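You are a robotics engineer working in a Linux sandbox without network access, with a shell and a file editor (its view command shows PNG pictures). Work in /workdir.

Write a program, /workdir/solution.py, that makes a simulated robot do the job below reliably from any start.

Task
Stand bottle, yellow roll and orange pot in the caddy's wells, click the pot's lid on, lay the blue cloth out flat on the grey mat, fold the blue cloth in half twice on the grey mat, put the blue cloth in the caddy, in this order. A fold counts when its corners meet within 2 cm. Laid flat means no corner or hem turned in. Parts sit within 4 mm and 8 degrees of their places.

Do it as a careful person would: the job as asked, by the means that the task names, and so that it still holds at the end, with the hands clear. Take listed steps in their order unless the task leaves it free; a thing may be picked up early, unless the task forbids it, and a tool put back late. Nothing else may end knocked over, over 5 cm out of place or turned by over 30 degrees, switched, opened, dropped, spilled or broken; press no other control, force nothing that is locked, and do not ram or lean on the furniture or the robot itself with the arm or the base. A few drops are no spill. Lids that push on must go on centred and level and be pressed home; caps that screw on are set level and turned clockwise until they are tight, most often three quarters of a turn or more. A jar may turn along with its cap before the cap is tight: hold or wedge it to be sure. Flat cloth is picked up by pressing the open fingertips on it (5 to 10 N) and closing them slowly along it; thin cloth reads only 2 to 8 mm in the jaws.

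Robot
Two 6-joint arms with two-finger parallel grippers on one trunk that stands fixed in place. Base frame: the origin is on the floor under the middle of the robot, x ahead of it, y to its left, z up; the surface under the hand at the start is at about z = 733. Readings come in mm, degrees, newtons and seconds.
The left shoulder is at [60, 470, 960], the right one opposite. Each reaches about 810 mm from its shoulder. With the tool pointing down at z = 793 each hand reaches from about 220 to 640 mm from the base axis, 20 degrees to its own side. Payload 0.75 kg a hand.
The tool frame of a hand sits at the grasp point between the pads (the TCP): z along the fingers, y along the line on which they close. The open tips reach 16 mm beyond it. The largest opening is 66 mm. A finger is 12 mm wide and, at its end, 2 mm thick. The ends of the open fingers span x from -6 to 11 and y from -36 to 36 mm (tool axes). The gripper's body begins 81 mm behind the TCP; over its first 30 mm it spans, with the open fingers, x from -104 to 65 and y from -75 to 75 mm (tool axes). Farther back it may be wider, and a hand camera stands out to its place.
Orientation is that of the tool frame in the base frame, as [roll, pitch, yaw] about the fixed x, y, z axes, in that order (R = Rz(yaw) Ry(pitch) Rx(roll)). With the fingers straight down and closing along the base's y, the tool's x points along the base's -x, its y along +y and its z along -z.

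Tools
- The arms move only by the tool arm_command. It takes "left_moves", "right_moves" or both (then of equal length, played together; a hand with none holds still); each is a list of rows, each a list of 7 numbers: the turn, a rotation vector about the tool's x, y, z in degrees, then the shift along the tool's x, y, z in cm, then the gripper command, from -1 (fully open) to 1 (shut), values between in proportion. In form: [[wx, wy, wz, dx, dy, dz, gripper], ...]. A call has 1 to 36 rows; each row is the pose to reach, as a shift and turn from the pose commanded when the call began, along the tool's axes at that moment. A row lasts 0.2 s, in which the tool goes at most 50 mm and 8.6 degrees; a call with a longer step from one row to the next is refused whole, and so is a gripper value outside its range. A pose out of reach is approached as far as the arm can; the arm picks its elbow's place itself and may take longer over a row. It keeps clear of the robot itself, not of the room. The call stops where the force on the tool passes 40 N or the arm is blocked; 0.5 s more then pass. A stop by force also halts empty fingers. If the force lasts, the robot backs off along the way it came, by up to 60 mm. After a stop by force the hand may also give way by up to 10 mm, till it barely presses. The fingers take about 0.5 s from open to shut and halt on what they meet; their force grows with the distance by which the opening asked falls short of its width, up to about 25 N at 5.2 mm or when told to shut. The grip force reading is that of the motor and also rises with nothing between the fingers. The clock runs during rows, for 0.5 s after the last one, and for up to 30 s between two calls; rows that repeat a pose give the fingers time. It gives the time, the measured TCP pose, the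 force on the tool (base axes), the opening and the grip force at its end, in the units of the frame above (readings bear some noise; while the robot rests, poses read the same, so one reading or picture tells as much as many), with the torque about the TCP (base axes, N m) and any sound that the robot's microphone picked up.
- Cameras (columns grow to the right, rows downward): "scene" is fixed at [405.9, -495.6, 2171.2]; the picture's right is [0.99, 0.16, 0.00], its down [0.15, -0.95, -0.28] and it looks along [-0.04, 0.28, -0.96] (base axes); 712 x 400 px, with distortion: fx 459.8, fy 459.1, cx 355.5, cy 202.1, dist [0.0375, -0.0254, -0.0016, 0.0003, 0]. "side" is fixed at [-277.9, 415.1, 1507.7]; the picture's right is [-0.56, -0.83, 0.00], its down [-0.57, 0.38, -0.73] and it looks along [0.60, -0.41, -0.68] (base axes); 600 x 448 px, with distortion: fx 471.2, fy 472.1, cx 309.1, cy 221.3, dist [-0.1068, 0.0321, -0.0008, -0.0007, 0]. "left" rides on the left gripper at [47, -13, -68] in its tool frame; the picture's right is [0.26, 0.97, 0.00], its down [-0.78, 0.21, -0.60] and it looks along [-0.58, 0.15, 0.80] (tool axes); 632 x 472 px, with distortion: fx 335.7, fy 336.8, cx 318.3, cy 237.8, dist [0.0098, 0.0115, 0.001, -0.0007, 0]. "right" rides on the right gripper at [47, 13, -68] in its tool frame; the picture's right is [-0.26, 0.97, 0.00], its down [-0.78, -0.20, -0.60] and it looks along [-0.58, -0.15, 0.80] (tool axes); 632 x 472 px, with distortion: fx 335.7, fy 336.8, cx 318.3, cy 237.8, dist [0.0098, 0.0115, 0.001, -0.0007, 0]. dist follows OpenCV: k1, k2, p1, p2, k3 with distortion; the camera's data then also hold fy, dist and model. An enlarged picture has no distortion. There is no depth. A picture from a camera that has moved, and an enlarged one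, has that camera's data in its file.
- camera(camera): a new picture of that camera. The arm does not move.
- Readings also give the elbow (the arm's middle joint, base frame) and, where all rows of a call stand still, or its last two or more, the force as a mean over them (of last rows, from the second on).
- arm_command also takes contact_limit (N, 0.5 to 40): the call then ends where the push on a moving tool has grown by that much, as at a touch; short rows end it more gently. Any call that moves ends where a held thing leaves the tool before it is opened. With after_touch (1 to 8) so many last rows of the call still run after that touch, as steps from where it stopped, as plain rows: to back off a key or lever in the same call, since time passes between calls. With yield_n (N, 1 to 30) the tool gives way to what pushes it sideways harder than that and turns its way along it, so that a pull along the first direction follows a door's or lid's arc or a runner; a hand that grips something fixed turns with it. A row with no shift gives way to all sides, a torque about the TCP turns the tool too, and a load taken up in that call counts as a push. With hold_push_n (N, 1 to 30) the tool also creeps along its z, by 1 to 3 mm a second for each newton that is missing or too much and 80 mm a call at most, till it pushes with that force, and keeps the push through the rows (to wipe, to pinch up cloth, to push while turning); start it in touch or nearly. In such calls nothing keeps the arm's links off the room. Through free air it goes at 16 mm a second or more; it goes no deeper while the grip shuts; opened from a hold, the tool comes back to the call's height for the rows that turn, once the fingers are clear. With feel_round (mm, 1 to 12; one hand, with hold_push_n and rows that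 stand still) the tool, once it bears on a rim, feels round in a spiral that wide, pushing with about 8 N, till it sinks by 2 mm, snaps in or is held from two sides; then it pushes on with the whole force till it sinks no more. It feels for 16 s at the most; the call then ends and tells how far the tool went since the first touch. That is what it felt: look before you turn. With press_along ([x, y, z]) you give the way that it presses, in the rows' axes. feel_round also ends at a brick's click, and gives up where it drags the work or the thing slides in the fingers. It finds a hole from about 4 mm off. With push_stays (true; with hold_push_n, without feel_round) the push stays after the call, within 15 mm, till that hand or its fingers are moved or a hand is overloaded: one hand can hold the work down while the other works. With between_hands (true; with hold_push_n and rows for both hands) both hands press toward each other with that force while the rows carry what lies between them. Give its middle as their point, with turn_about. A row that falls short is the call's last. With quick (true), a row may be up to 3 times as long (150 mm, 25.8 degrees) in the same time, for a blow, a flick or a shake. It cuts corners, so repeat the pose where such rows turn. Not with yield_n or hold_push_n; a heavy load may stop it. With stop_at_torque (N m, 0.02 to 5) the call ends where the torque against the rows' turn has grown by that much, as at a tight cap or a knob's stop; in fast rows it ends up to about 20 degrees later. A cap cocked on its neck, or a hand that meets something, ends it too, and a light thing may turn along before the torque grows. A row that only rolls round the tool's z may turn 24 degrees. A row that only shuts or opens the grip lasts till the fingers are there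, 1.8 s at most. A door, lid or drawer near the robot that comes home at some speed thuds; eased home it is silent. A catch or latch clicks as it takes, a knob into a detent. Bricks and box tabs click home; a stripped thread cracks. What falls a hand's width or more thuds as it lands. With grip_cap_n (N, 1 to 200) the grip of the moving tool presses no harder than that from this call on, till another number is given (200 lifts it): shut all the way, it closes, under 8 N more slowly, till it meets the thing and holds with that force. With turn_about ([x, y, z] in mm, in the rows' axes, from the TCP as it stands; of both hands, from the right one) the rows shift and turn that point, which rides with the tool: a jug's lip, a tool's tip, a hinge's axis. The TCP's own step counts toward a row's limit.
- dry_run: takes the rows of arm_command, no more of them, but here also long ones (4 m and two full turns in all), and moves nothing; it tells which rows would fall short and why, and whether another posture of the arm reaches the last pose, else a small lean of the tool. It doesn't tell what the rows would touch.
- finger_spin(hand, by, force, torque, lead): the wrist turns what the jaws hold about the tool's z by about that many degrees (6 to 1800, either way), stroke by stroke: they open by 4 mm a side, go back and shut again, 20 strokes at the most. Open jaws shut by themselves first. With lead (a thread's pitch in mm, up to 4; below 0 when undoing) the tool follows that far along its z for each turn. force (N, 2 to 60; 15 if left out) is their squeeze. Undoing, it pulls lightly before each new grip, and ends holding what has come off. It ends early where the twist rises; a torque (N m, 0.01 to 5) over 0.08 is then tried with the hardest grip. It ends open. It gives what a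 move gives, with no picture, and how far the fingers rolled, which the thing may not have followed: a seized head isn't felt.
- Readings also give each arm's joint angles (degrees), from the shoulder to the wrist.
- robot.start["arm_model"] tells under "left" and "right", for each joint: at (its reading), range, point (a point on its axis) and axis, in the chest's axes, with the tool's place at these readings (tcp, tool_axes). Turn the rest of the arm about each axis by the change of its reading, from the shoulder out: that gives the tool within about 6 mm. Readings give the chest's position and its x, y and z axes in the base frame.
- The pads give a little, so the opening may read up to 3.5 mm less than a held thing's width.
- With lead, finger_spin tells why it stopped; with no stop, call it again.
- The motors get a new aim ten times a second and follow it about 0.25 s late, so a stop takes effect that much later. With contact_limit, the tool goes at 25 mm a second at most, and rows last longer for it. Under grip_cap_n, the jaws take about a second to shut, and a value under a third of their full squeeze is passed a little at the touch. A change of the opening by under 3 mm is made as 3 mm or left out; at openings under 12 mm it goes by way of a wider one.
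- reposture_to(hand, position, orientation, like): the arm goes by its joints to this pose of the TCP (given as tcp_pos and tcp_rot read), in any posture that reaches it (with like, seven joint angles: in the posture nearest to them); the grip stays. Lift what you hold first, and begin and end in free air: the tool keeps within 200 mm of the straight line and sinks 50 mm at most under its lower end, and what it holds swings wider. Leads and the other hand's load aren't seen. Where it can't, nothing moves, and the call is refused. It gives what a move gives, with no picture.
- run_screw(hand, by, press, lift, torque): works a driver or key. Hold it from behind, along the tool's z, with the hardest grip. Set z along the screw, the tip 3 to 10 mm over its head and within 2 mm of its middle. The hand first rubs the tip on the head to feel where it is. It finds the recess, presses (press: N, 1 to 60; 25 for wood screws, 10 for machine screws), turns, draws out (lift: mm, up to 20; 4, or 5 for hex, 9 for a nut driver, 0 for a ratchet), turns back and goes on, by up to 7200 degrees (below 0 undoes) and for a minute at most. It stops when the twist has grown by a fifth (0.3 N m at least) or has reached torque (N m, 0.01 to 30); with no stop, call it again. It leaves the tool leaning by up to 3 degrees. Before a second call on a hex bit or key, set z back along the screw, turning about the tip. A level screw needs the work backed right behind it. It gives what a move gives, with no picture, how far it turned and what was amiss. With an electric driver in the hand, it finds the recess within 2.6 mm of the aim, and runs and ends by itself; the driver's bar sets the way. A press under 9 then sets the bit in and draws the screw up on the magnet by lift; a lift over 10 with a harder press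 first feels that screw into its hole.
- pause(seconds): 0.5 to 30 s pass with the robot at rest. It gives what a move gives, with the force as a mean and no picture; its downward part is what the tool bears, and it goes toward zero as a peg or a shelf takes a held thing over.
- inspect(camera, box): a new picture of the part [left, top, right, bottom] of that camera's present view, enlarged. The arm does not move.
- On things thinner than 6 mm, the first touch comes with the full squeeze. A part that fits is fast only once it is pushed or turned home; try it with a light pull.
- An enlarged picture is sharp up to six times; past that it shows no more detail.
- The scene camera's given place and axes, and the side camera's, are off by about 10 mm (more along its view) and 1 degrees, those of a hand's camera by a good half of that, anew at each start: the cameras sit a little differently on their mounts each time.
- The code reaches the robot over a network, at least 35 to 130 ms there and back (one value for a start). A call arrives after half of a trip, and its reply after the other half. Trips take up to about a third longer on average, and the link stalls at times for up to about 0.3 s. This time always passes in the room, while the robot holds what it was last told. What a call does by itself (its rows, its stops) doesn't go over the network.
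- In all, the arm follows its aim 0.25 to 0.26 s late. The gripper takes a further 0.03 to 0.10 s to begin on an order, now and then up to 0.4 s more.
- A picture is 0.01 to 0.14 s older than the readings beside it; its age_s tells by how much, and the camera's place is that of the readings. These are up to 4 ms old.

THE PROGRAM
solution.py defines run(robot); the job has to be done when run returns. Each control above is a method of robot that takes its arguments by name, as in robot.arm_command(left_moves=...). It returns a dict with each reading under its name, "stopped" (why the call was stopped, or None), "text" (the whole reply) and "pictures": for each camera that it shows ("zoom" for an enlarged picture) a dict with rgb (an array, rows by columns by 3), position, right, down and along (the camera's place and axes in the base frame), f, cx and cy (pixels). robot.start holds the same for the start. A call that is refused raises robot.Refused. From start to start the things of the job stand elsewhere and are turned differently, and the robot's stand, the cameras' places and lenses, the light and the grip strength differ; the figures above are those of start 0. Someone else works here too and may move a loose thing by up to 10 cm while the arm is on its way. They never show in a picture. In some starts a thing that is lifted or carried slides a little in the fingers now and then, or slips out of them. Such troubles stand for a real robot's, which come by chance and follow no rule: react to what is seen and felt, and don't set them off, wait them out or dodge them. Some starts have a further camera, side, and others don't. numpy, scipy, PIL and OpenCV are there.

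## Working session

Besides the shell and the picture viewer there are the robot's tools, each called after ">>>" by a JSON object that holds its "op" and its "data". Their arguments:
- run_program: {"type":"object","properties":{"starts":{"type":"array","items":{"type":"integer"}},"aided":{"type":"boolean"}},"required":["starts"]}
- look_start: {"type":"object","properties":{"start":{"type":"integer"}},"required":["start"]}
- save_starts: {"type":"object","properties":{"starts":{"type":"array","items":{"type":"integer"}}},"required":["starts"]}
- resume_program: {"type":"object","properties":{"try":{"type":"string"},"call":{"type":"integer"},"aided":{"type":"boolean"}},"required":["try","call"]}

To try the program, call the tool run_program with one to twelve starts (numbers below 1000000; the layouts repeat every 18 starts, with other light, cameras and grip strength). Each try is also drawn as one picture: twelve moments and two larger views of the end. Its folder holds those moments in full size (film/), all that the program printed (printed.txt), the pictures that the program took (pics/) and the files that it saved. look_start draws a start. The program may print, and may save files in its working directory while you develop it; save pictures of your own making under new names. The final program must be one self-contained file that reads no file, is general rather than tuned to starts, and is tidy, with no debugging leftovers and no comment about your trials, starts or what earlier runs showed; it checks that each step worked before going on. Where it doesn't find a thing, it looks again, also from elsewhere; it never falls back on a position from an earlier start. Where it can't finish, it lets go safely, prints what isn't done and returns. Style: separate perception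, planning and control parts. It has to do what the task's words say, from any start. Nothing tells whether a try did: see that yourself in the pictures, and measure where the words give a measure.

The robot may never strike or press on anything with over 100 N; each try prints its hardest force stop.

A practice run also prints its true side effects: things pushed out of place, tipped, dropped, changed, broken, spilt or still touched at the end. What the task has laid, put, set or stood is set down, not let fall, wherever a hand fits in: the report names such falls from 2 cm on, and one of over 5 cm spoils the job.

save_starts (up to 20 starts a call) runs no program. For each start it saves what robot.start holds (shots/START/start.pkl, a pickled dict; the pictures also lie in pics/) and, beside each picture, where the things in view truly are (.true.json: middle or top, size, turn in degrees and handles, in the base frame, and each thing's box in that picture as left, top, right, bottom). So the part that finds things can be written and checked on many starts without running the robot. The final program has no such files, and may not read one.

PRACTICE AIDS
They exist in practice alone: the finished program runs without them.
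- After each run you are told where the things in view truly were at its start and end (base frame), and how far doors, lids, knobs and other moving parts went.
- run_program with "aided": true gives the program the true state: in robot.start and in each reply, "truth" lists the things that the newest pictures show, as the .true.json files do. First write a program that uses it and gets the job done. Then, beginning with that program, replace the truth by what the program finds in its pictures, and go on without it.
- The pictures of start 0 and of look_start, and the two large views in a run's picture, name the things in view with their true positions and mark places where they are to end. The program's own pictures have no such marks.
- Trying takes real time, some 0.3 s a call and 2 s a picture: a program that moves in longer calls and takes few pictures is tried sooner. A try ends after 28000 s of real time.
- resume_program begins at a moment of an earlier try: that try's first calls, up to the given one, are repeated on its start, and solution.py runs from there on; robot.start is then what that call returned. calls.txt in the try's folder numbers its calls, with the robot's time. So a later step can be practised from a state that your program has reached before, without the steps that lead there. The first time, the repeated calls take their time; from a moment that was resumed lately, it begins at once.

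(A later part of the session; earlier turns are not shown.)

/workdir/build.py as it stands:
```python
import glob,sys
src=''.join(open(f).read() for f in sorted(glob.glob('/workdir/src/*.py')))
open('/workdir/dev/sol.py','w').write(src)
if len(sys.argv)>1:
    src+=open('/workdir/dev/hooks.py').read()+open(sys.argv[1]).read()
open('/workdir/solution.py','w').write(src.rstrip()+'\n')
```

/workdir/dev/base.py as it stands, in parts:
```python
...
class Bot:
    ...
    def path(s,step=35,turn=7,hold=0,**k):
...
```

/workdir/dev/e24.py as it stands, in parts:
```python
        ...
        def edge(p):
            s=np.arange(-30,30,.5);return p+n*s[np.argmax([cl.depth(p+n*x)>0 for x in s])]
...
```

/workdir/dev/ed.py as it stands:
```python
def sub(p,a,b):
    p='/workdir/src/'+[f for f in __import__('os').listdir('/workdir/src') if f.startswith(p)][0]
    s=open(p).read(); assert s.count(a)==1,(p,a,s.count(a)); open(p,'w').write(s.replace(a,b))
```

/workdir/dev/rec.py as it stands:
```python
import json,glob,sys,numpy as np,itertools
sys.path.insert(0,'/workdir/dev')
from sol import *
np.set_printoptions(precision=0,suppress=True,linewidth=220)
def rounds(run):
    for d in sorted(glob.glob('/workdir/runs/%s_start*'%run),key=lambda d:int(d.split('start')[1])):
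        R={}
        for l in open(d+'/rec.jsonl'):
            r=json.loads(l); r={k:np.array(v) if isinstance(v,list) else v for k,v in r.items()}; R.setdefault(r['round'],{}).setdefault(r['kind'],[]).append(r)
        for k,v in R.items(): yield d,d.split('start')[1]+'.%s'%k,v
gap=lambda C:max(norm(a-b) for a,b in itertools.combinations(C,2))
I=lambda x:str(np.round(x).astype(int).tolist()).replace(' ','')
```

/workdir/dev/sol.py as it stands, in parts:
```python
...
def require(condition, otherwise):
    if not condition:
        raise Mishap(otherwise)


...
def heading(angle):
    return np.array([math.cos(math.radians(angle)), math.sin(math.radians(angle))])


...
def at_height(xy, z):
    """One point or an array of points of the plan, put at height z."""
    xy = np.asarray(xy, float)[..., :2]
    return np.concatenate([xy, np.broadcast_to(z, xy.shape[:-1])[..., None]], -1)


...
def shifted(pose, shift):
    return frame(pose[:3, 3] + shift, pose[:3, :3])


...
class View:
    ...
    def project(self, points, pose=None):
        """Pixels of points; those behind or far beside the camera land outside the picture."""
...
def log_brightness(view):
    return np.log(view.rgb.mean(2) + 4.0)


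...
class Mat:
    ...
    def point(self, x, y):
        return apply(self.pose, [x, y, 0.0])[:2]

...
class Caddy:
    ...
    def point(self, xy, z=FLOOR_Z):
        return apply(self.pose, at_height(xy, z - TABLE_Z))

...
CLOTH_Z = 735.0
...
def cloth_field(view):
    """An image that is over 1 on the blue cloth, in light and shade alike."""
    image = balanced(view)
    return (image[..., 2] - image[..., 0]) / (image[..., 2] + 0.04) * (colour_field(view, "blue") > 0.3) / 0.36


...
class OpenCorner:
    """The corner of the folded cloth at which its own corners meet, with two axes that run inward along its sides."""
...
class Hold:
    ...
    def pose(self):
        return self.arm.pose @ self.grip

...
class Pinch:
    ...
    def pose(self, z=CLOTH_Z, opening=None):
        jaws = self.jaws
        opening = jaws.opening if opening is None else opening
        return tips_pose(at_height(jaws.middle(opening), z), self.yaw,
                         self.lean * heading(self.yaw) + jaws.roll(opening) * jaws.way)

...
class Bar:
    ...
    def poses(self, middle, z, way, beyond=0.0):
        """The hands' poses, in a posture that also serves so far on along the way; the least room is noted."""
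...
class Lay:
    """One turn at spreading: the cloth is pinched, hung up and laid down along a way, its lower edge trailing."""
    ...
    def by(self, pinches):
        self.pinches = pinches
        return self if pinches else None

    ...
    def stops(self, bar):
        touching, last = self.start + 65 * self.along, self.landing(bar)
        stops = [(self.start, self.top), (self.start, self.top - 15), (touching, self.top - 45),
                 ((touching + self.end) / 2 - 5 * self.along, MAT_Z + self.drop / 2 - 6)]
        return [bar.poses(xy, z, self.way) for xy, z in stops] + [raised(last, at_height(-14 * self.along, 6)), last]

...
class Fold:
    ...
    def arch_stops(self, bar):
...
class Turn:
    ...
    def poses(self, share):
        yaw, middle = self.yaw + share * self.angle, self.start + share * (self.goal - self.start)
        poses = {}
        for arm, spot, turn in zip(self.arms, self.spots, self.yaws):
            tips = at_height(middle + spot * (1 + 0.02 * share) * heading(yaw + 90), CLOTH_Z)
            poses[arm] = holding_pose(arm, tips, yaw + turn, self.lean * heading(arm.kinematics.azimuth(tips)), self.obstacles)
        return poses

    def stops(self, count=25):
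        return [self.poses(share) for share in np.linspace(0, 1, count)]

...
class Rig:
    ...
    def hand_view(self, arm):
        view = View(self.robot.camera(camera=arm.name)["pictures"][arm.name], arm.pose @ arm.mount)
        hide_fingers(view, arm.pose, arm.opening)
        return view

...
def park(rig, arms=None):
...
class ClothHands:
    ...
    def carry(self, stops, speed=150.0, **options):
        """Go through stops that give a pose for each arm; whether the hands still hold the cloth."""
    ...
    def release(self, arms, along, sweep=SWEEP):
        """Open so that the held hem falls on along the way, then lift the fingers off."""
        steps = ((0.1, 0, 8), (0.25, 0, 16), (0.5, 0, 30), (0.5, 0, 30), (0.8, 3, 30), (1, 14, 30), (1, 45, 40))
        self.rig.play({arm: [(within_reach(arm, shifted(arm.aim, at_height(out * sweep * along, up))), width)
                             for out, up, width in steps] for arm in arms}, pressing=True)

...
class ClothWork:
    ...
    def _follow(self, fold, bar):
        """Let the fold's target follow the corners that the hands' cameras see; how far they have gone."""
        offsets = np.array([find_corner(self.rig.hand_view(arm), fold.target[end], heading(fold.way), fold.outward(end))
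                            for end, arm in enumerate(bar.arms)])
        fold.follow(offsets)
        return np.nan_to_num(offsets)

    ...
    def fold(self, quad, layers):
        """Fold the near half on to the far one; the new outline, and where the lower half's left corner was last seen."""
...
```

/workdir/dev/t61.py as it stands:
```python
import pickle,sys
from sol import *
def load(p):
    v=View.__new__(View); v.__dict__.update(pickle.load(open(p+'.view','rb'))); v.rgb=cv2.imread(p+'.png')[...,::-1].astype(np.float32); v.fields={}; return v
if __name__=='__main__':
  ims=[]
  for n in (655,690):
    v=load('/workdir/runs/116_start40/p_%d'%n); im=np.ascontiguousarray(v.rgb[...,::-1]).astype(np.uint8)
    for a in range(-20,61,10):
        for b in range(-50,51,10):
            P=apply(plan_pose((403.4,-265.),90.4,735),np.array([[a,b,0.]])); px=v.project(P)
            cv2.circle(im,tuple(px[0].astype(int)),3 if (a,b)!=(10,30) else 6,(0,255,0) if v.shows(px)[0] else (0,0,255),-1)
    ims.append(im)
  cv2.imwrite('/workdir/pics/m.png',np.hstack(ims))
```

View /workdir/pics/m.png

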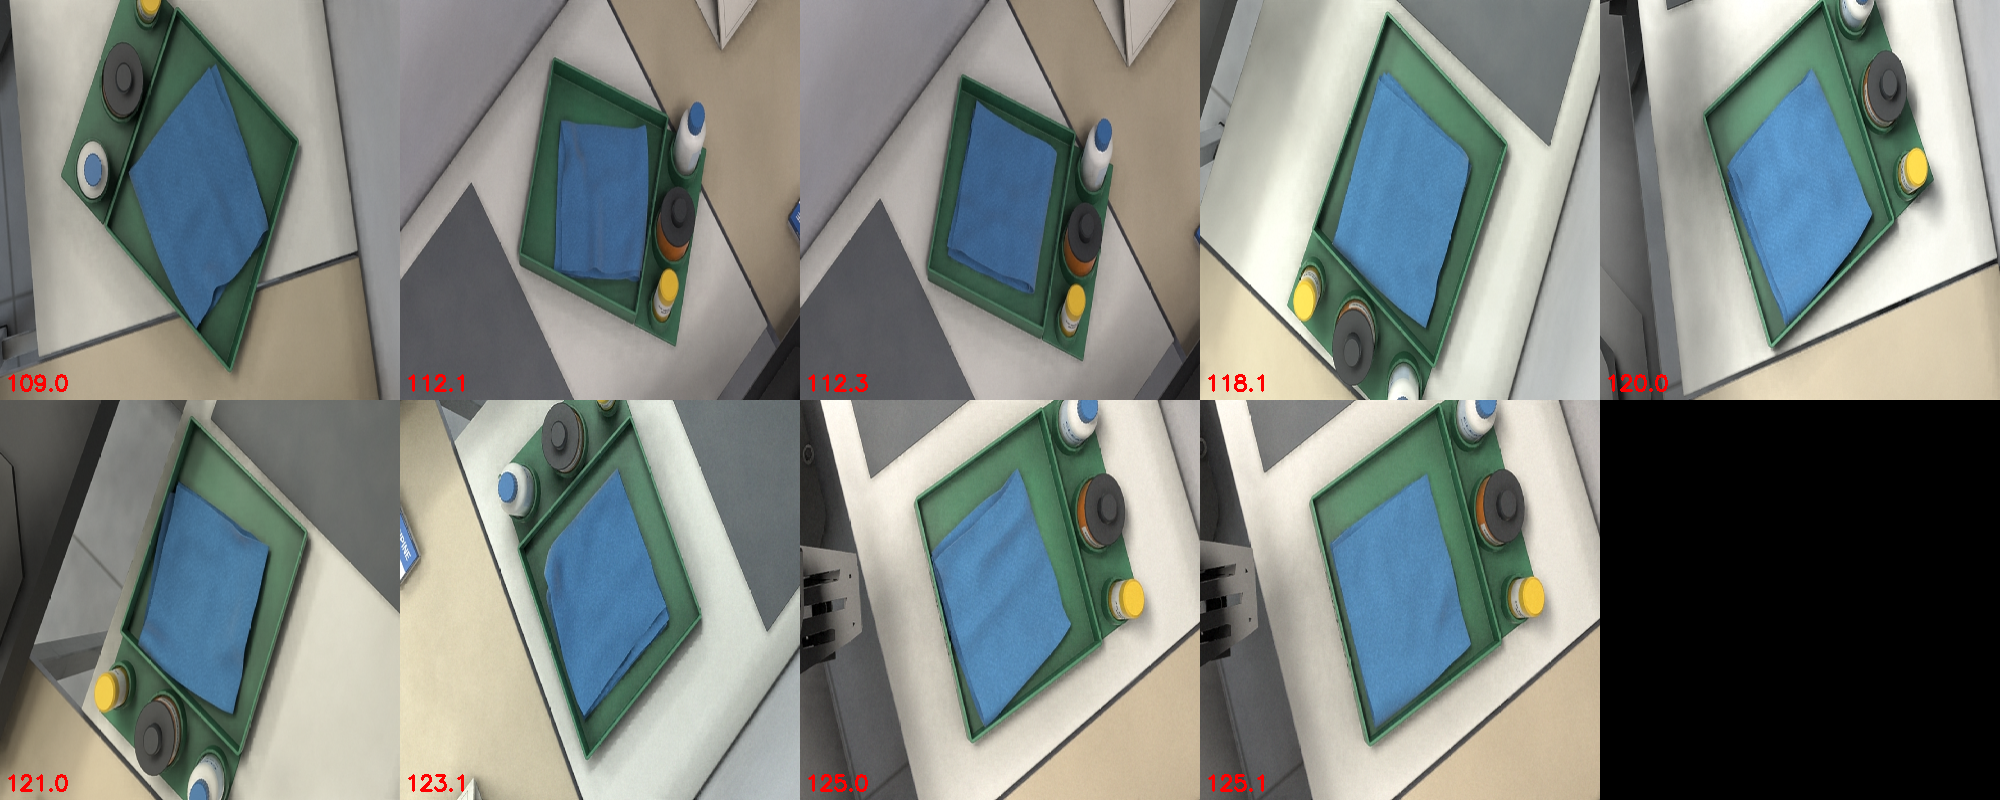

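```bash
cd /workdir; cp -r src src_bak13; cat dev/ed.py; cat > /tmp/e1.py <<'E'
import sys; sys.path.insert(0,'/workdir/dev')
from ed import sub
sub('45','''    Sides and lifts are kept as pairs: for the left hand's end, then for the right hand's.
''','''    A shift to one side slants the crease, so the hand on the other side has to go on a little farther.
    Sides are kept as pairs of points: the left hand's end, then the right hand's.
''')
sub('45','''    AHEAD = {1: (1.0, 7.0), 2: (3.0, 3.0)}
    RIGHTWARD = {1: 9.0, 2: -3.0}''','''    AHEAD = {1: (4.0, 1.0), 2: (2.0, 3.0)}
    RIGHTWARD = {1: 4.0, 2: -2.0}''')
sub('45','''        self.lifts, self.pinches = np.zeros(2), None''','''        self.lift, self.pinches = 0.0, None''')
sub('45','''            rises = self.lifts * (not last) * height / arch[0][1]
            stops.append({arm: shifted(poses[arm], at_height(ahead * self.across, rise))
                          for arm, ahead, rise in zip(bar.arms, self.AHEAD[self.layers], rises)})''','''            rise = 0.0 if last else self.lift * height / arch[0][1]
            stops.append({arm: shifted(poses[arm], at_height(ahead * self.across, rise))
                          for arm, ahead in zip(bar.arms, self.AHEAD[self.layers])})''')
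sub('45','''    return (np.abs(excess).max() < widest - 6.5 and quad.blunt.max() < widest + 2 and quad.waviness < widest - 5
            and OpenCorner(quad, open_way).gap(lowest) < widest)''','''    return (-widest < excess.min() and excess.max() < widest - 6 and quad.blunt.max() < widest + 2
            and quad.waviness < widest - 5 and OpenCorner(quad, open_way).gap(lowest) < widest)''')
sub('45','''def is_flat(quad, leeway):''','''def trailing_x(mat):
    """The line along which the cloth is trailed sideways, well back from the table's near edge."""
    return max(395.0, mat.centre[0] - 80)


def is_flat(quad, leeway):''')
sub('45','''                return Lay("tip", np.array([390.0, min(self.mat.centre[1] + 430, 400)]), 90.0, 400, 105).by(pinches)''',
'''                end = np.array([trailing_x(self.mat), min(self.mat.centre[1] + 430, 400)])
                return Lay("tip", end, 90.0, 400, 105).by(pinches)''')
sub('45','''np.array([400.0, self.mat.centre[1] + 60])''','''np.array([trailing_x(self.mat) + 5, self.mat.centre[1] + 60])''')
sub('80','''mat.point(340 - mat.centre[0], 440)''','''mat.point(trailing_x(mat) - 45 - mat.centre[0], 440)''')
sub('80','''    def _close(self, pinches, height):''','''    def holds_two_layers(self, arm):
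        return arm.opening > self.TWO_LAYERS or shows_two_hems(self.rig.hand_view(arm), arm.tips)

    def _close(self, pinches, height):''')
sub('80','''        for again in range(4):
            if again:
                hands.carry(fold.arch_stops(bar)[-2::-1], speed=100, pressing=True)
            hands.carry(fold.arch_stops(bar)[:-1], speed=100, pressing=True)
            aside = self._follow(fold, bar)[0, 1]
            hands.carry(fold.arch_stops(bar)[-1:], speed=60, pressing=True)
            dragged = self._follow(fold, bar)[:, 0]
            if dragged.mean() < 4 and abs(aside) < 6:
                break
            fold.lifts += 0.6 * max(dragged.mean(), 0)
        hands.release(bar.arms, heading(fold.way))
        park(self.rig)
''','''        for again in range(2):
            if again:
                hands.carry(fold.arch_stops(bar)[-3::-1], speed=100, pressing=True)
            hands.carry(fold.arch_stops(bar)[:-1], speed=100, pressing=True)
            dragged, aside = self._follow(fold, bar).T
            if dragged.mean() < 6 and abs(aside[0]) < 6:
                break
            fold.lift += 0.6 * np.clip(dragged.mean(), 0, 12)
        whole = fold.layers == 1 or hands.holds_two_layers(bar.arms[0])
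        hands.carry(fold.arch_stops(bar)[-1:], speed=60, pressing=True)
        self._follow(fold, bar)
        whole = whole or hands.holds_two_layers(bar.arms[0])
        hands.release(bar.arms, heading(fold.way))
        park(self.rig)
        require(whole, "a layer may have slipped from the fingers")
''')
sub('80','''"""Make the fold, lifting it off and laying it anew while it drags the lower layer along."""''','''"""Make the fold, lifting it off and laying it anew if it drags the lower layer along."""''')
sub('30','''def find_cloth(view, low, high, z=CLOTH_Z):''','''def shows_two_hems(view, tips):
    """Whether a hand's picture shows the dark slit between two hems that run away from the fingertips."""
    column, row = view.project(tips).astype(int)
    across = np.ones((1, 13))
    slits = cv2.morphologyEx(cv2.blur(log_brightness(view), (1, 7)), cv2.MORPH_BLACKHAT, across)
    blue = cv2.erode(cv2.morphologyEx((cloth_field(view) > 1).astype(np.uint8), cv2.MORPH_CLOSE, across), np.ones((9, 9)))
    return np.count_nonzero((slits * blue)[:row, column - 100:column + 140] > 0.4) > 60


def find_cloth(view, low, high, z=CLOTH_Z):''')
E
python3 /tmp/e1.py && python3 build.py && cd dev && cat > a26.py <<'E'
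from rec import *
from t61 import load
for run in ('124','126'):
  for d,n,R in rounds(run):
    if 'fold2' in R:
        dr=[r for r in R['drawn'] if r['layers']==2][-1]; h=R['held'][-1]
        V=[load(d+'/c_%03d'%(h['n']-k)) for k in (5,2)]
        tips=V[1].pose@np.append(np.linalg.inv(V[1].pose)[:3]@np.append(h['tips'][0],1),1)
        loc=np.linalg.inv(V[1].pose)@np.append(h['tips'][0],1)
        if dr['open'][0]<2.05: print(n,'gap %.0f'%gap(R['fold2'][-1]['C']),V[1].project(h['tips'][0]),[shows_two_hems(v,(v.pose@loc)[:3]) for v in V])
E
python3 a26.py
```

```text
def sub(p,a,b):
    p='/workdir/src/'+[f for f in __import__('os').listdir('/workdir/src') if f.startswith(p)][0]
    s=open(p).read(); assert s.count(a)==1,(p,a,s.count(a)); open(p,'w').write(s.replace(a,b))
90.0 gap 17 [324. 187.] [np.True_, np.True_]
90.1 gap 27 [323. 187.] [np.False_, np.True_]
91.0 gap 15 [331. 180.] [np.True_, np.True_]
96.0 gap 23 [324. 187.] [np.False_, np.True_]
96.1 gap 32 [324. 188.] [np.True_, np.True_]
97.1 gap 17 [339. 182.] [np.True_, np.True_]
98.1 gap 23 [324. 169.] [np.False_, np.True_]
99.2 gap 158 [296. 210.] [np.False_, np.True_]
105.1 gap 17 [336. 183.] [np.False_, np.True_]
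112.3 gap 159 [333. 177.] [np.False_, np.False_]
114.1 gap 43 [321. 183.] [np.True_, np.True_]
115.1 gap 16 [325. 185.] [np.True_, np.True_]
116.0 gap 20 [299. 188.] [np.True_, np.True_]
120.0 gap 18 [326. 175.] [np.True_, np.True_]
120.1 gap 23 [326. 175.] [np.False_, np.True_]
124.0 gap 22 [325. 190.] [np.True_, np.True_]
```

```bash
cd /workdir; cat src/50_control.py src/70_parts.py
```

```text
# =============================================================================
# Control: arms and cameras
# =============================================================================

class Arm:
    """What is known of one arm: its model, its last readings and what it was last told."""

    def __init__(self, name, start):
        self.name, self.side = name, 1 if name == "left" else -1
        chest = frame(start["chest position"], np.array(start["chest axes"], float).T)
        self.kinematics = Kinematics(start["arm_model"][name], chest)
        self.read(start)
        self.start_afresh(self.read_pose)
        self.aim_opening = min(self.opening, FULL_OPENING)
        self.mount = inverse(self.read_pose) @ given_pose(start["pictures"][name])

    def read(self, reply):
        axes = Rotation.from_euler("xyz", reply[self.name + "_tcp_rot"], degrees=True).as_matrix()
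        self.read_pose = frame(reply[self.name + "_tcp_pos"], axes)
        self.joints = np.array(reply[self.name + "_joint angles"], float)[Kinematics.JOINTS]
        self.opening = float(reply[self.name + "_gripper_width"])
        self.force = np.array(reply.get(self.name + "_mean force", reply[self.name + "_wrist_force"]), float)

    @property
    def pose(self):
        return self.kinematics.true_pose(self.read_pose, self.joints)

    @property
    def position(self):
        return self.pose[:3, 3]

    @property
    def tips(self):
        return apply(self.pose, TIPS)

    def start_afresh(self, command):
        """The motors have been given a new aim by something else than rows."""
        self.command, self.aim = command, self.pose
        self.drive, self.bias = np.zeros(6), np.zeros(6)

    def next_command(self, pose):
        """The command that takes the tool on to the pose, each joint led by what friction holds it back."""
        solve = self.kinematics.solve
        self.drive = np.clip(self.drive + wrap(solve(pose) - solve(self.aim)) / 0.12, -1, 1)
        self.aim = pose
        lever = norm(self.kinematics.shoulder_to_wrist(pose)[:2])
        friction = np.array([0.24, 0.08 + 0.001 * lever, 0.3, 0.12, 0.04, 0.26])
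        return self.kinematics.motor_pose(pose, self.drive * friction + self.bias)

    def learn_sag(self):
        """In free air, what the tool lacks of its aim is added to the commands to come."""
        error = wrap(self.kinematics.solve(self.aim) - self.kinematics.solve(self.pose))
        self.bias, self.aim = np.clip(self.bias + error, -2.5, 2.5), self.pose

    def forget_creep(self):
        """In free air again, after the tool has crept on by itself to keep up a push."""
        self.aim, self.bias = self.pose, np.zeros(6)
        self.command = self.next_command(self.aim)

    def between(self, start, end, share):
        """A pose on the straight way, turning the way that keeps the wrist within its range."""
        (yaw0, lean0), (yaw1, lean1) = ((self.kinematics.wound_yaw(pose), yaw_and_lean(pose)[1]) for pose in (start, end))
        return hand_pose(start[:3, 3] + share * (end[:3, 3] - start[:3, 3]),
                         yaw0 + share * (yaw1 - yaw0), lean0 + share * (lean1 - lean0))

    @property
    def twisted(self):
        """Whether the joints have come to another posture than the one that all moves are planned in."""
        return np.abs(self.joints - self.kinematics.solve(self.pose)).max() > 45


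class Rig:
    """The robot's controls, in true poses of the base frame."""

    ROWS = 36

    def __init__(self, robot):
        self.robot = robot
        self.left, self.right = Arm("left", robot.start), Arm("right", robot.start)
        self.arms = (self.left, self.right)
        self.fixed_views = {name: View(picture) for name, picture in robot.start["pictures"].items()
                            if name in ("scene", "side")}
        self.reply, self.heard = robot.start, ""

    @property
    def strained(self):
        """Whether the last move was stopped by too much force."""
        return "force on the tool passed" in self.reply["text"]

    def _take(self, reply):
        self.reply = reply
        self.heard += " ".join(line for line in reply["text"].lower().splitlines() if line.startswith("heard"))
        for arm in self.arms:
            arm.read(reply)
        return reply

    def play(self, tracks, pressing=False, **options):
        """Play rows of (pose, opening) for each arm; False if the robot cut them short."""
        rows = self._within_row_limits({arm: [(arm.next_command(pose), opening) for pose, opening in track]
                                        for arm, track in tracks.items()})
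        for first in range(0, len(next(iter(rows.values()))), self.ROWS):
            parts = {arm: commands[first:first + self.ROWS] for arm, commands in rows.items()}
            moves = {arm.name + "_moves": [self._row(arm.command, *row) for row in part] for arm, part in parts.items()}
            reply = self._take(self.robot.arm_command(**moves, **options))
            for arm, part in parts.items():
                arm.command, arm.aim_opening = part[-1]
            if reply["stopped"] or "out of reach" in reply["text"]:
                for arm in tracks:
                    arm.start_afresh(arm.read_pose)
                return False
        if not pressing and "hold_push_n" not in options:
            for arm in tracks:
                arm.learn_sag()
        return True

    @staticmethod
    def _within_row_limits(rows):
        short = {arm: [] for arm in rows}
        for k in range(len(next(iter(rows.values())))):
            steps = {arm: (rows[arm][k - 1][0] if k else arm.command, *rows[arm][k]) for arm in rows}
            count = max(1, math.ceil(max(max(np.divide(pose_gap(a, b), (48.0, 8.3))) for a, b, _ in steps.values())))
            for arm, (a, b, opening) in steps.items():
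                short[arm] += [(blend(a, b, (n + 1) / count), opening) for n in range(count)]
        return short

    def reposture(self, arm, pose):
        """Go to the pose by the joints, ending elbow up with the wrist unflipped."""
        command = arm.kinematics.motor_pose(pose)
        like = np.insert(arm.kinematics.solve(pose), 2, 0.0)
        angles = Rotation.from_matrix(command[:3, :3]).as_euler("xyz", degrees=True)
        self._take(self.robot.reposture_to(hand=arm.name, position=command[:3, 3].tolist(),
                                           orientation=angles.tolist(), like=like.tolist()))
        arm.start_afresh(command)

    @staticmethod
    def _row(origin, command, opening):
        step = inverse(origin) @ command
        grip = float(np.clip(1 - 2 * opening / FULL_OPENING, -1, 1))
        return [*map(float, rotation_vector(step[:3, :3])), *map(float, step[:3, 3] / 10), grip]

    def move(self, ways, speed=200.0, opening=None, rest=0, **options):
        """Move arms together along straight lines through equally many poses each."""
        ways = {arm: [arm.aim] + (way if isinstance(way, list) else [way]) for arm, way in ways.items()}
        tracks = {arm: [] for arm in ways}
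        for leg in range(len(next(iter(ways.values()))) - 1):
            rows = 0
            for arm, way in ways.items():
                start, end = way[leg], way[leg + 1]
                quarters = [arm.between(start, end, share) for share in np.linspace(0, 1, 5)]
                distance, angle = 4 * np.max([pose_gap(a, b) for a, b in zip(quarters, quarters[1:])], 0)
                rows = max(rows, math.ceil(distance / (0.2 * speed) - 1e-6), math.ceil(angle / 7.0 - 1e-3))
            for arm, way in ways.items():
                width = arm.aim_opening if opening is None else opening
                tracks[arm] += [(arm.between(way[leg], way[leg + 1], (k + 1) / rows), width) for k in range(rows)]
        for arm, way in ways.items():
            tracks[arm] += [(way[-1], arm.aim_opening if opening is None else opening)] * (rest + (not tracks[arm]))
        return self.play(tracks, **options)

    def settle(self, goals, tolerance=1.0, tries=4):
        """Work off what friction and sag leave between the tools and their goals."""
        for _ in range(tries):
            ways = {arm: goal for arm, goal in goals.items()
                    if max(np.divide(pose_gap(arm.pose, goal), (1.0, 0.6))) > tolerance}
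            if not ways or not self.move(ways, speed=60, rest=2):
                break

    def go(self, arm, way, tolerance=None, **options):
        done = self.move({arm: way}, **options)
        if done and tolerance:
            self.settle({arm: way[-1] if isinstance(way, list) else way}, tolerance)
        return done

    def travel(self, goals, height=905.0, **options):
        """Take the tools to their goals over the top of all that stands on the table."""
        ways = {}
        for arm, goal in goals.items():
            ends = [within_reach(arm, shifted(pose, UP * max(0.0, height - pose[2, 3]))) for pose in (arm.aim, goal)]
            ways[arm] = ends + [goal]
        return self.move(ways, **options)

    def touch_down(self, poses, push):
        """Set the fingertips on the work where the poses have them, and press."""
        hover = {arm: shifted(pose, 16 * UP) for arm, pose in poses.items()}
        self.move(hover, rest=1)
        self.settle(hover, 1.5)
        self.move({arm: shifted(pose, 5 * UP) for arm, pose in poses.items()}, speed=40, pressing=True)
        self.play({arm: [(arm.aim, arm.aim_opening)] * 8 for arm in poses}, hold_push_n=push)

    def lift_off(self, poses):
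        """End a push by going to the poses."""
        self.move(poses, speed=60, rest=1, pressing=True)
        for arm in poses:
            arm.forget_creep()

    def set_opening(self, arms, opening, rows=1, **options):
        """Bring the jaws to the opening, over so many rows."""
        return self.play({arm: [(arm.aim, width) for width in np.linspace(arm.aim_opening, opening, rows + 1)[1:]]
                          for arm in arms}, **options)

    def pause(self, seconds):
        self._take(self.robot.pause(seconds=seconds))

    def hand_view(self, arm):
        view = View(self.robot.camera(camera=arm.name)["pictures"][arm.name], arm.pose @ arm.mount)
        hide_fingers(view, arm.pose, arm.opening)
        return view

    def glimpse(self, arm):
        picture = self.robot.camera(camera=arm.name)["pictures"][arm.name]
        return Glimpse(View(picture), arm.read_pose, arm.joints, arm.opening)

    def overview(self, camera="scene"):
        return View(self.robot.camera(camera=camera)["pictures"][camera], self.fixed_views[camera].pose)

    def close_up(self, points, camera="scene"):
        """An enlarged picture from a fixed camera of the part that holds the points."""
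        whole = self.fixed_views[camera]
        pixels = whole.project(points)
        low = np.clip(pixels.min(0) - 3, 0, whole.size - 20)
        high = np.clip(pixels.max(0) + 3, low + 20, whole.size)
        reply = self.robot.inspect(camera=camera, box=[int(v) for v in (*low, *high)])
        return View(reply["pictures"]["zoom"], whole.pose)


# =============================================================================
# Control: keeping track of the table
# =============================================================================

class Table:
    """Where the things were last seen."""

    def __init__(self, rig, mat):
        self.rig, self.mat = rig, mat
        self.caddy, self.parts, self.cloth_posts = None, {}, []
        far = mat.centre[0] + MAT_SIDE / 2 + WALL_BEYOND_MAT
        self.zones = [((220, mat.centre[1] + y0), (far, mat.centre[1] + y1))
                      for y0, y1 in ((120, 500), (-220, 200), (-620, -140))]

    @property
    def stowed(self):
        return self.caddy.stowed if self.caddy else []

    def floor(self, xy):
        return np.where(self.caddy.covers(xy), FLOOR_Z, self.mat.floor(xy))

    def zone_view(self, zone, camera):
        (x0, y0), (x1, y1) = zone
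        return self.rig.close_up(box_points((x0, x1), (y0, y1), (TABLE_Z, 830), 1000), camera)

    def hand_sights(self):
        """Pictures of the zones from the hands' cameras, each with its zone."""
        rig, views = self.rig, []
        for arm, zone in zip((rig.left, rig.left, rig.right), self.zones):
            spot = np.array([300.0, np.mean(zone, 0)[1], 1000.0])
            lookout = within_reach(arm, hand_pose(spot, arm.kinematics.azimuth(spot)))
            rig.travel({arm: lookout}, opening=FULL_OPENING, rest=2)
            views.append((rig.hand_view(arm), zone))
            park(rig, [arm])
        return views

    def sights(self):
        """Pictures of the zones from each fixed camera in turn, and at last from the hands."""
        for camera in self.rig.fixed_views:
            yield [(self.zone_view(zone, camera), zone) for zone in self.zones]
        yield self.hand_sights()

    def survey(self):
        """With the arms out of the way, find the caddy, the parts that are in it and the others."""
        park(self.rig)
        sights = self.sights()
        views = next((views for views in sights if self._note_caddy(views)), None)
        if views is None:
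            raise Failure("the caddy was not found")
        self.parts = {}
        self.note_cloth(*views[0])
        unsure = [part for part in self.stowed if find_seated(views[2][0], part, self.caddy.seat(part)) is None]
        for views in itertools.chain([views], sights):
            for part in PARTS:
                if part not in self.parts and (part not in self.stowed or part in unsure):
                    self._note_part(part, views)
            if all(part in self.parts or part in self.stowed for part in PARTS):
                break

    def _note_caddy(self, views):
        for view, zone in views[::-1]:
            caddy = find_caddy(view, *zone, self.stowed)
            if caddy:
                self.caddy = caddy
                return True
        return False

    def _note_part(self, part, views):
        def best(lying):
            finds = [find_part(view, part, (low[0], max(low[1], self.mat.centre[1] - 490)), high, self.floor, lying)
                     for view, (low, high) in views]
            return max(finds, key=lambda find: find[0])

        share, pose = best(False)
        if share < 0.75 and part is not LID:
            share, pose = max((share, pose), best(True), key=lambda find: find[0])
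        if share > SEEN:
            if norm((pose[:3, 3] - self.caddy.seat(part))[:2]) < 8 and part is not LID:
                self.stowed.extend({part} - set(self.stowed))
            elif part not in self.stowed or (share > 0.7 and norm((pose[:3, 3] - self.caddy.seat(part))[:2]) > 45):
                self.parts[part] = pose
                self.caddy.stowed = [other for other in self.stowed if other is not part]

    def note_cloth(self, view, zone):
        blue, grid = plan_image(view, colour_field(view, "blue"), *zone, 5.0, 745.0)
        cloth = ndimage.binary_opening(blue > 0.5, iterations=4)
        self.cloth_posts = [(*xy, 20, 790) for xy in grid[::4, ::4][cloth[::4, ::4]]]

    def obstacles(self, without=None):
        walls = Outline.polygon(TRAY_CENTRE + rectangle(TRAY_HALF, TRAY_HALF), 0, 18).points
        posts = self.cloth_posts + [(*self.caddy.point(xy)[:2], 7, RIM_Z) for xy in walls]
        for part in PARTS:
            posts.append((*self.caddy.seat(part)[:2], part.radius + 4, RIM_Z))
            pose = frame(self.caddy.seat(part)) if part in self.stowed else self.parts.get(part)
            if part is not without and pose is not None:
                top = part.hull(pose)[:, 2].max()
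                posts += [(*apply(pose, UP * z)[:2], part.radius, top) for z in np.linspace(0, part.height, 4)]
        return Obstacles(self.mat, posts)

    def refit_caddy(self, view, hold):
        """Take the caddy's place from a hand camera's picture; False if that doesn't show it there."""
        for part in self.stowed:
            view.hide(part.hull(frame(self.caddy.seat(part))), margin=4)
        view.hide(hold.part.hull(hold.pose), margin=2)
        caddy, share = self.caddy.fitted(view, least_seen=0.12)
        if share > 0.45:
            self.caddy = caddy
        return share > 0.45

    def follow_caddy(self):
        """With the arms out of the way, keep up with the caddy's place, though the cloth may cover some of it."""
        view = self.zone_view(self.zones[2], "scene")
        caddy, share = self.caddy.fitted(view)
        self.caddy = caddy if share > 0.6 else find_caddy(view, *self.zones[2], self.stowed) or self.caddy

    def caddy_stayed(self):
        """Whether a fixed camera shows the caddy where it was, though an arm may hide some of it."""
        for camera in self.rig.fixed_views:
            caddy, share = self.caddy.fitted(self.zone_view(self.zones[2], camera))
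            if share > 0.3 and norm(caddy.seat(POT) - self.caddy.seat(POT)) < 5:
                return True
        return False


# =============================================================================
# Control: putting the round parts in the caddy
# =============================================================================

class Stower:
    """Brings the round parts to the caddy: the left hand passes them over the mat to the right one."""

    TRIES = 12
    CARRY_HEIGHT = 14.0

    def __init__(self, rig, table):
        self.rig, self.table = rig, table

    def stow(self, part):
        table = self.table
        for _ in range(self.TRIES):
            if part in table.stowed:
                return
            try:
                if part in table.parts:
                    self._advance(part, table.parts[part])
            except Mishap as mishap:
                print(f"{mishap}; looking again")
            table.survey()
        if part not in table.stowed:
            raise Failure(f"the {part.name} could not be put in its place")

    def _advance(self, part, pose):
        """Take the part one stage further."""
        rig, table = self.rig, self.table
        obstacles, seat = table.obstacles(part), table.caddy.seat(part)
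        facing = bearing(table.caddy.point((0, 40)) - seat)
        arms = (rig.right, rig.left) if table.mat.local(pose[:2, 3])[1] < 100 else (rig.left, rig.right)
        for arm in arms:
            goal = seat if arm is rig.right else relay_spot(table.mat, obstacles)

            def planner(pose):
                if tilt(pose) > 45:
                    return plan_righting(arm, part, pose, obstacles)
                return plan_transfer(arm, part, pose[:3, 3], goal, obstacles, facing if arm is rig.right else None)

            if planner(pose):
                hold, yaw = self._take(arm, part, pose, planner)
                if yaw is None:
                    self._put_aside(hold, "lay on its side")
                elif arm is rig.left:
                    self._carry(hold, goal, yaw)
                    self._set_down(hold, goal, yaw)
                else:
                    self._insert(hold, yaw)
                return
        raise Mishap(f"neither hand reaches the {part.name}")

    @staticmethod
    def _depth(part):
        return 7.0 if part is LID else RIM_Z - FLOOR_Z

    def _take(self, arm, part, pose, planner):
        """Look at the part from just above it, then grip it; returns the hold and the hand's yaw for the goal."""
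        rig, table, lying, plan = self.rig, self.table, tilt(pose) > 45, None
        over = 14 + (part.radius if lying else part.height - part.grip_height)
        for _ in range(6):
            if plan is None:
                plan = planner(pose)
                if plan is None:
                    raise Mishap(f"the {part.name} is out of this hand's reach")
                hover = shifted(grasp_pose(part, pose, *plan[:2]), (over + 24) * UP)
                rig.travel({arm: within_reach(arm, hover)}, opening=part_opening(part), rest=2)
            share, seen = find_part(rig.hand_view(arm), part, pose[:2, 3] - 130, pose[:2, 3] + 130, table.floor, lying)
            if share < SEEN:
                raise Mishap(f"the {part.name} is no longer where it was")
            moved = max(norm(apply(seen, z * UP)[:2] - apply(pose, z * UP)[:2]) for z in (0, part.height))
            pose = frame(at_height(seen[:2, 3], table.floor(seen[:2, 3]) + lying * part.radius), seen[:3, :3])
            grasp = grasp_pose(part, pose, *plan[:2])
            if moved > 12:
                plan = None
            elif moved < 2.5 and pose_gap(arm.pose, shifted(grasp, over * UP))[0] < 4:
                break
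            else:
                rig.go(arm, shifted(grasp, over * UP), tolerance=1.5, speed=80, rest=1)
        else:
            raise Mishap(f"the hand could not be brought over the {part.name}")
        if not rig.go(arm, shifted(grasp, 8 * UP), speed=80, contact_limit=14):
            raise Mishap(f"the fingers met something beside the {part.name}")
        rig.go(arm, grasp, speed=40, rest=1)
        rig.set_opening([arm], part.grip_width + 4, rows=2)
        rig.set_opening([arm], 0, pressing=True)
        if abs(arm.opening - part.grip_width) > 5:
            rig.set_opening([arm], part_opening(part))
            raise Mishap(f"the {part.name} was missed")
        grip = inverse(arm.pose) @ pose
        grip[1, 3] -= apply(grip, part.grip_height * UP)[1]
        return Hold(arm, part, arm.pose @ grip), plan[2]

    def _check(self, hold):
        if hold.lost:
            self._let_go(hold, FULL_OPENING)
            raise Mishap(f"the {hold.part.name} has slipped out of the hand")

    def _look_at(self, hold):
        """A picture from the hand, which also tells how the part now sits in it."""
        self._check(hold)
        view = self.rig.hand_view(hold.arm)
        pose = find_held(view, hold.part, hold.arm.pose, [hold.arm.pose @ hold.first_grip, hold.pose])
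        if pose is not None:
            hold.grip = inverse(hold.arm.pose) @ pose
        return view

    def _watch(self, hold):
        view = self._look_at(hold)
        if hold.loose:
            self._put_aside(hold, "slid in the fingers")
        return view

    def _carry(self, hold, goal, yaw):
        """Carry the part low, round what stands in the way and watching it, till it hangs over the goal."""
        arm, part = hold.arm, hold.part
        obstacles = self.table.obstacles(part)
        start_yaw = arm.kinematics.wound_yaw(arm.pose)
        way = obstacles.low_way(hold.foot[:2], goal, part.radius) + UP * self.CARRY_HEIGHT
        yaws = start_yaw + (yaw - start_yaw) * np.maximum(np.linspace(-1.5, 1, len(way)), 0)
        hands = [hold.hand_for(foot, turn) for foot, turn in zip(way, yaws)]
        rises = [max(obstacles.raised(pose, arm.opening)[2, 3] - pose[2, 3]
                     for pose in (arm.between(a, b, share) for share in (0, 0.33, 0.67, 1)))
                 for a, b in zip(hands, hands[1:])]
        for k, (foot, turn) in enumerate(zip(way, yaws)):
            foot = foot + UP * max(rises[max(k - 1, 0):k + 1])
            self.rig.go(arm, within_reach(arm, hold.hand_for(foot, turn), 3), speed=120)
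            view = self._watch(hold)
            if goal[2] > RIM_Z - 1 and norm(foot[:2] - goal[:2]) < 120:
                self.table.refit_caddy(view, hold)

    def _put_aside(self, hold, trouble):
        """Right the part and stand it on the nearest free spot, to look round and grip it anew."""
        arm, part = hold.arm, hold.part
        obstacles = self.table.obstacles(part)
        self._look_at(hold)
        here = apply(hold.pose, part.grip_height * UP)[:2]
        spot = obstacles.free_spot(here, part.radius)
        spot = at_height(spot, self.table.floor(spot))
        top = obstacles.top(np.linspace(here, spot[:2], 9), part.radius + 5).max() + self.CARRY_HEIGHT
        yaw = righting_yaw(hold, spot, obstacles)
        over = hold.hand_for(at_height(spot, top), yaw)
        level = max(over[2, 3], arm.position[2] + top - part.hull(hold.pose)[:, 2].min())
        way = [obstacles.raised(frame(at_height(pose[:2, 3], level), pose[:3, :3]), arm.opening)
               for pose in (arm.between(arm.aim, over, share) for share in np.linspace(0, 1, 4))]
        self.rig.go(arm, [within_reach(arm, pose, 3) for pose in way], speed=80, rest=1)
        self._set_down(hold, spot, yaw)
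        raise Mishap(f"the {part.name} {trouble} and was set down")

    def _set_down(self, hold, spot, yaw):
        for _ in range(3):
            self.rig.go(hold.arm, hold.hand_for(spot + 7 * UP, yaw), speed=50, rest=1, contact_limit=20)
            self._look_at(hold)
            if tilt(hold.pose) < 3 and hold.foot[2] > spot[2] + 2:
                break
        self.rig.go(hold.arm, hold.hand_for(spot - 2 * UP, yaw), speed=25, rest=1, pressing=True)
        self._check(hold)
        self._let_go(hold, part_opening(hold.part) + 8 * hold.loose)

    def _let_go(self, hold, opening):
        arm, part = hold.arm, hold.part
        self.rig.play({arm: [(arm.aim, width) for width in (arm.opening, arm.opening + 6, opening)]}, pressing=True)
        clear = shifted(arm.pose, UP * max(10.0, part.hull(hold.pose)[:, 2].max() + 16 - arm.tips[2]))
        self.rig.go(arm, within_reach(arm, clear, 3), speed=60, rest=1)

    def _align(self, hold, yaw):
        """Bring the part's foot over the mouth of its place, seeing both in one picture."""
        for _ in range(3):
            if not self.table.refit_caddy(self._watch(hold), hold) and not self.table.caddy_stayed():
                self._put_aside(hold, "has no caddy under it")
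            mouth = self.table.caddy.seat(hold.part) + UP * (self._depth(hold.part) + 5)
            if norm((hold.foot - mouth)[:2]) < 1.5 and abs(hold.foot[2] - mouth[2]) < 2.5 and tilt(hold.pose) < 1.5:
                break
            self.rig.go(hold.arm, hold.hand_for(mouth, yaw), tolerance=1.2, speed=40, rest=1)

    def _feed(self, hold, yaw):
        """Lower the part by small steps, steering against its drift; whether it has gone into the mouth."""
        seat, depth, lead = self.table.caddy.seat(hold.part), self._depth(hold.part), np.zeros(3)
        for below in range(-2, 13, 2):
            self.rig.go(hold.arm, hold.hand_for(seat + lead + UP * (depth - below), yaw), speed=20, rest=1, pressing=True)
            self._check(hold)
            if hold.foot[2] < seat[2] + depth - (2.5 if hold.part is LID else 6):
                return True
            if hold.arm.force[2] > 12:
                break
            lead[:2] += 0.7 * (seat - hold.foot)[:2]
        return False

    def _press_home(self, hold):
        """Push the part straight down; whether it has come to its seat, the lid with a snap."""
        rig, arm, seat = self.rig, hold.arm, self.table.caddy.seat(hold.part)
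        home = shifted(arm.aim, UP * (seat[2] - apply(arm.aim, hold.grip[:3, 3])[2]))
        for beyond in (3, 7, 12, 18, 25, 33) if hold.part is LID else (3, 8):
            free = rig.go(arm, shifted(home, -beyond * UP), speed=25, rest=2, pressing=True)
            done = "snap" in rig.heard or "click" in rig.heard if hold.part is LID else hold.foot[2] < seat[2] + 2.5
            if done or not free or arm.force[2] > 30:
                break
        rig.go(arm, shifted(home, UP * (arm.position[2] - home[2, 3] - 1)), speed=50, pressing=True)
        return done or (hold.part is LID and hold.foot[2] < seat[2] + 1.5)

    def _insert(self, hold, yaw):
        rig, table, arm, part = self.rig, self.table, hold.arm, hold.part
        if not table.caddy_stayed():
            self._let_go(hold, part_opening(part))
            raise Mishap("the caddy is no longer where it was")
        self._carry(hold, table.caddy.seat(part) + UP * self._depth(part), yaw)
        for _ in range(6):
            self._align(hold, yaw)
            rig.heard = ""
            if self._feed(hold, yaw) and self._press_home(hold):
                self._let_go(hold, part.grip_width + 10)
                table.stowed.append(part)
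                return
            above = table.caddy.seat(part)[2] + self._depth(part) + 8
            rig.go(arm, shifted(arm.aim, UP * (above - apply(arm.aim, hold.grip[:3, 3])[2])), speed=40, rest=1)
        self._put_aside(hold, "would not go in")
```

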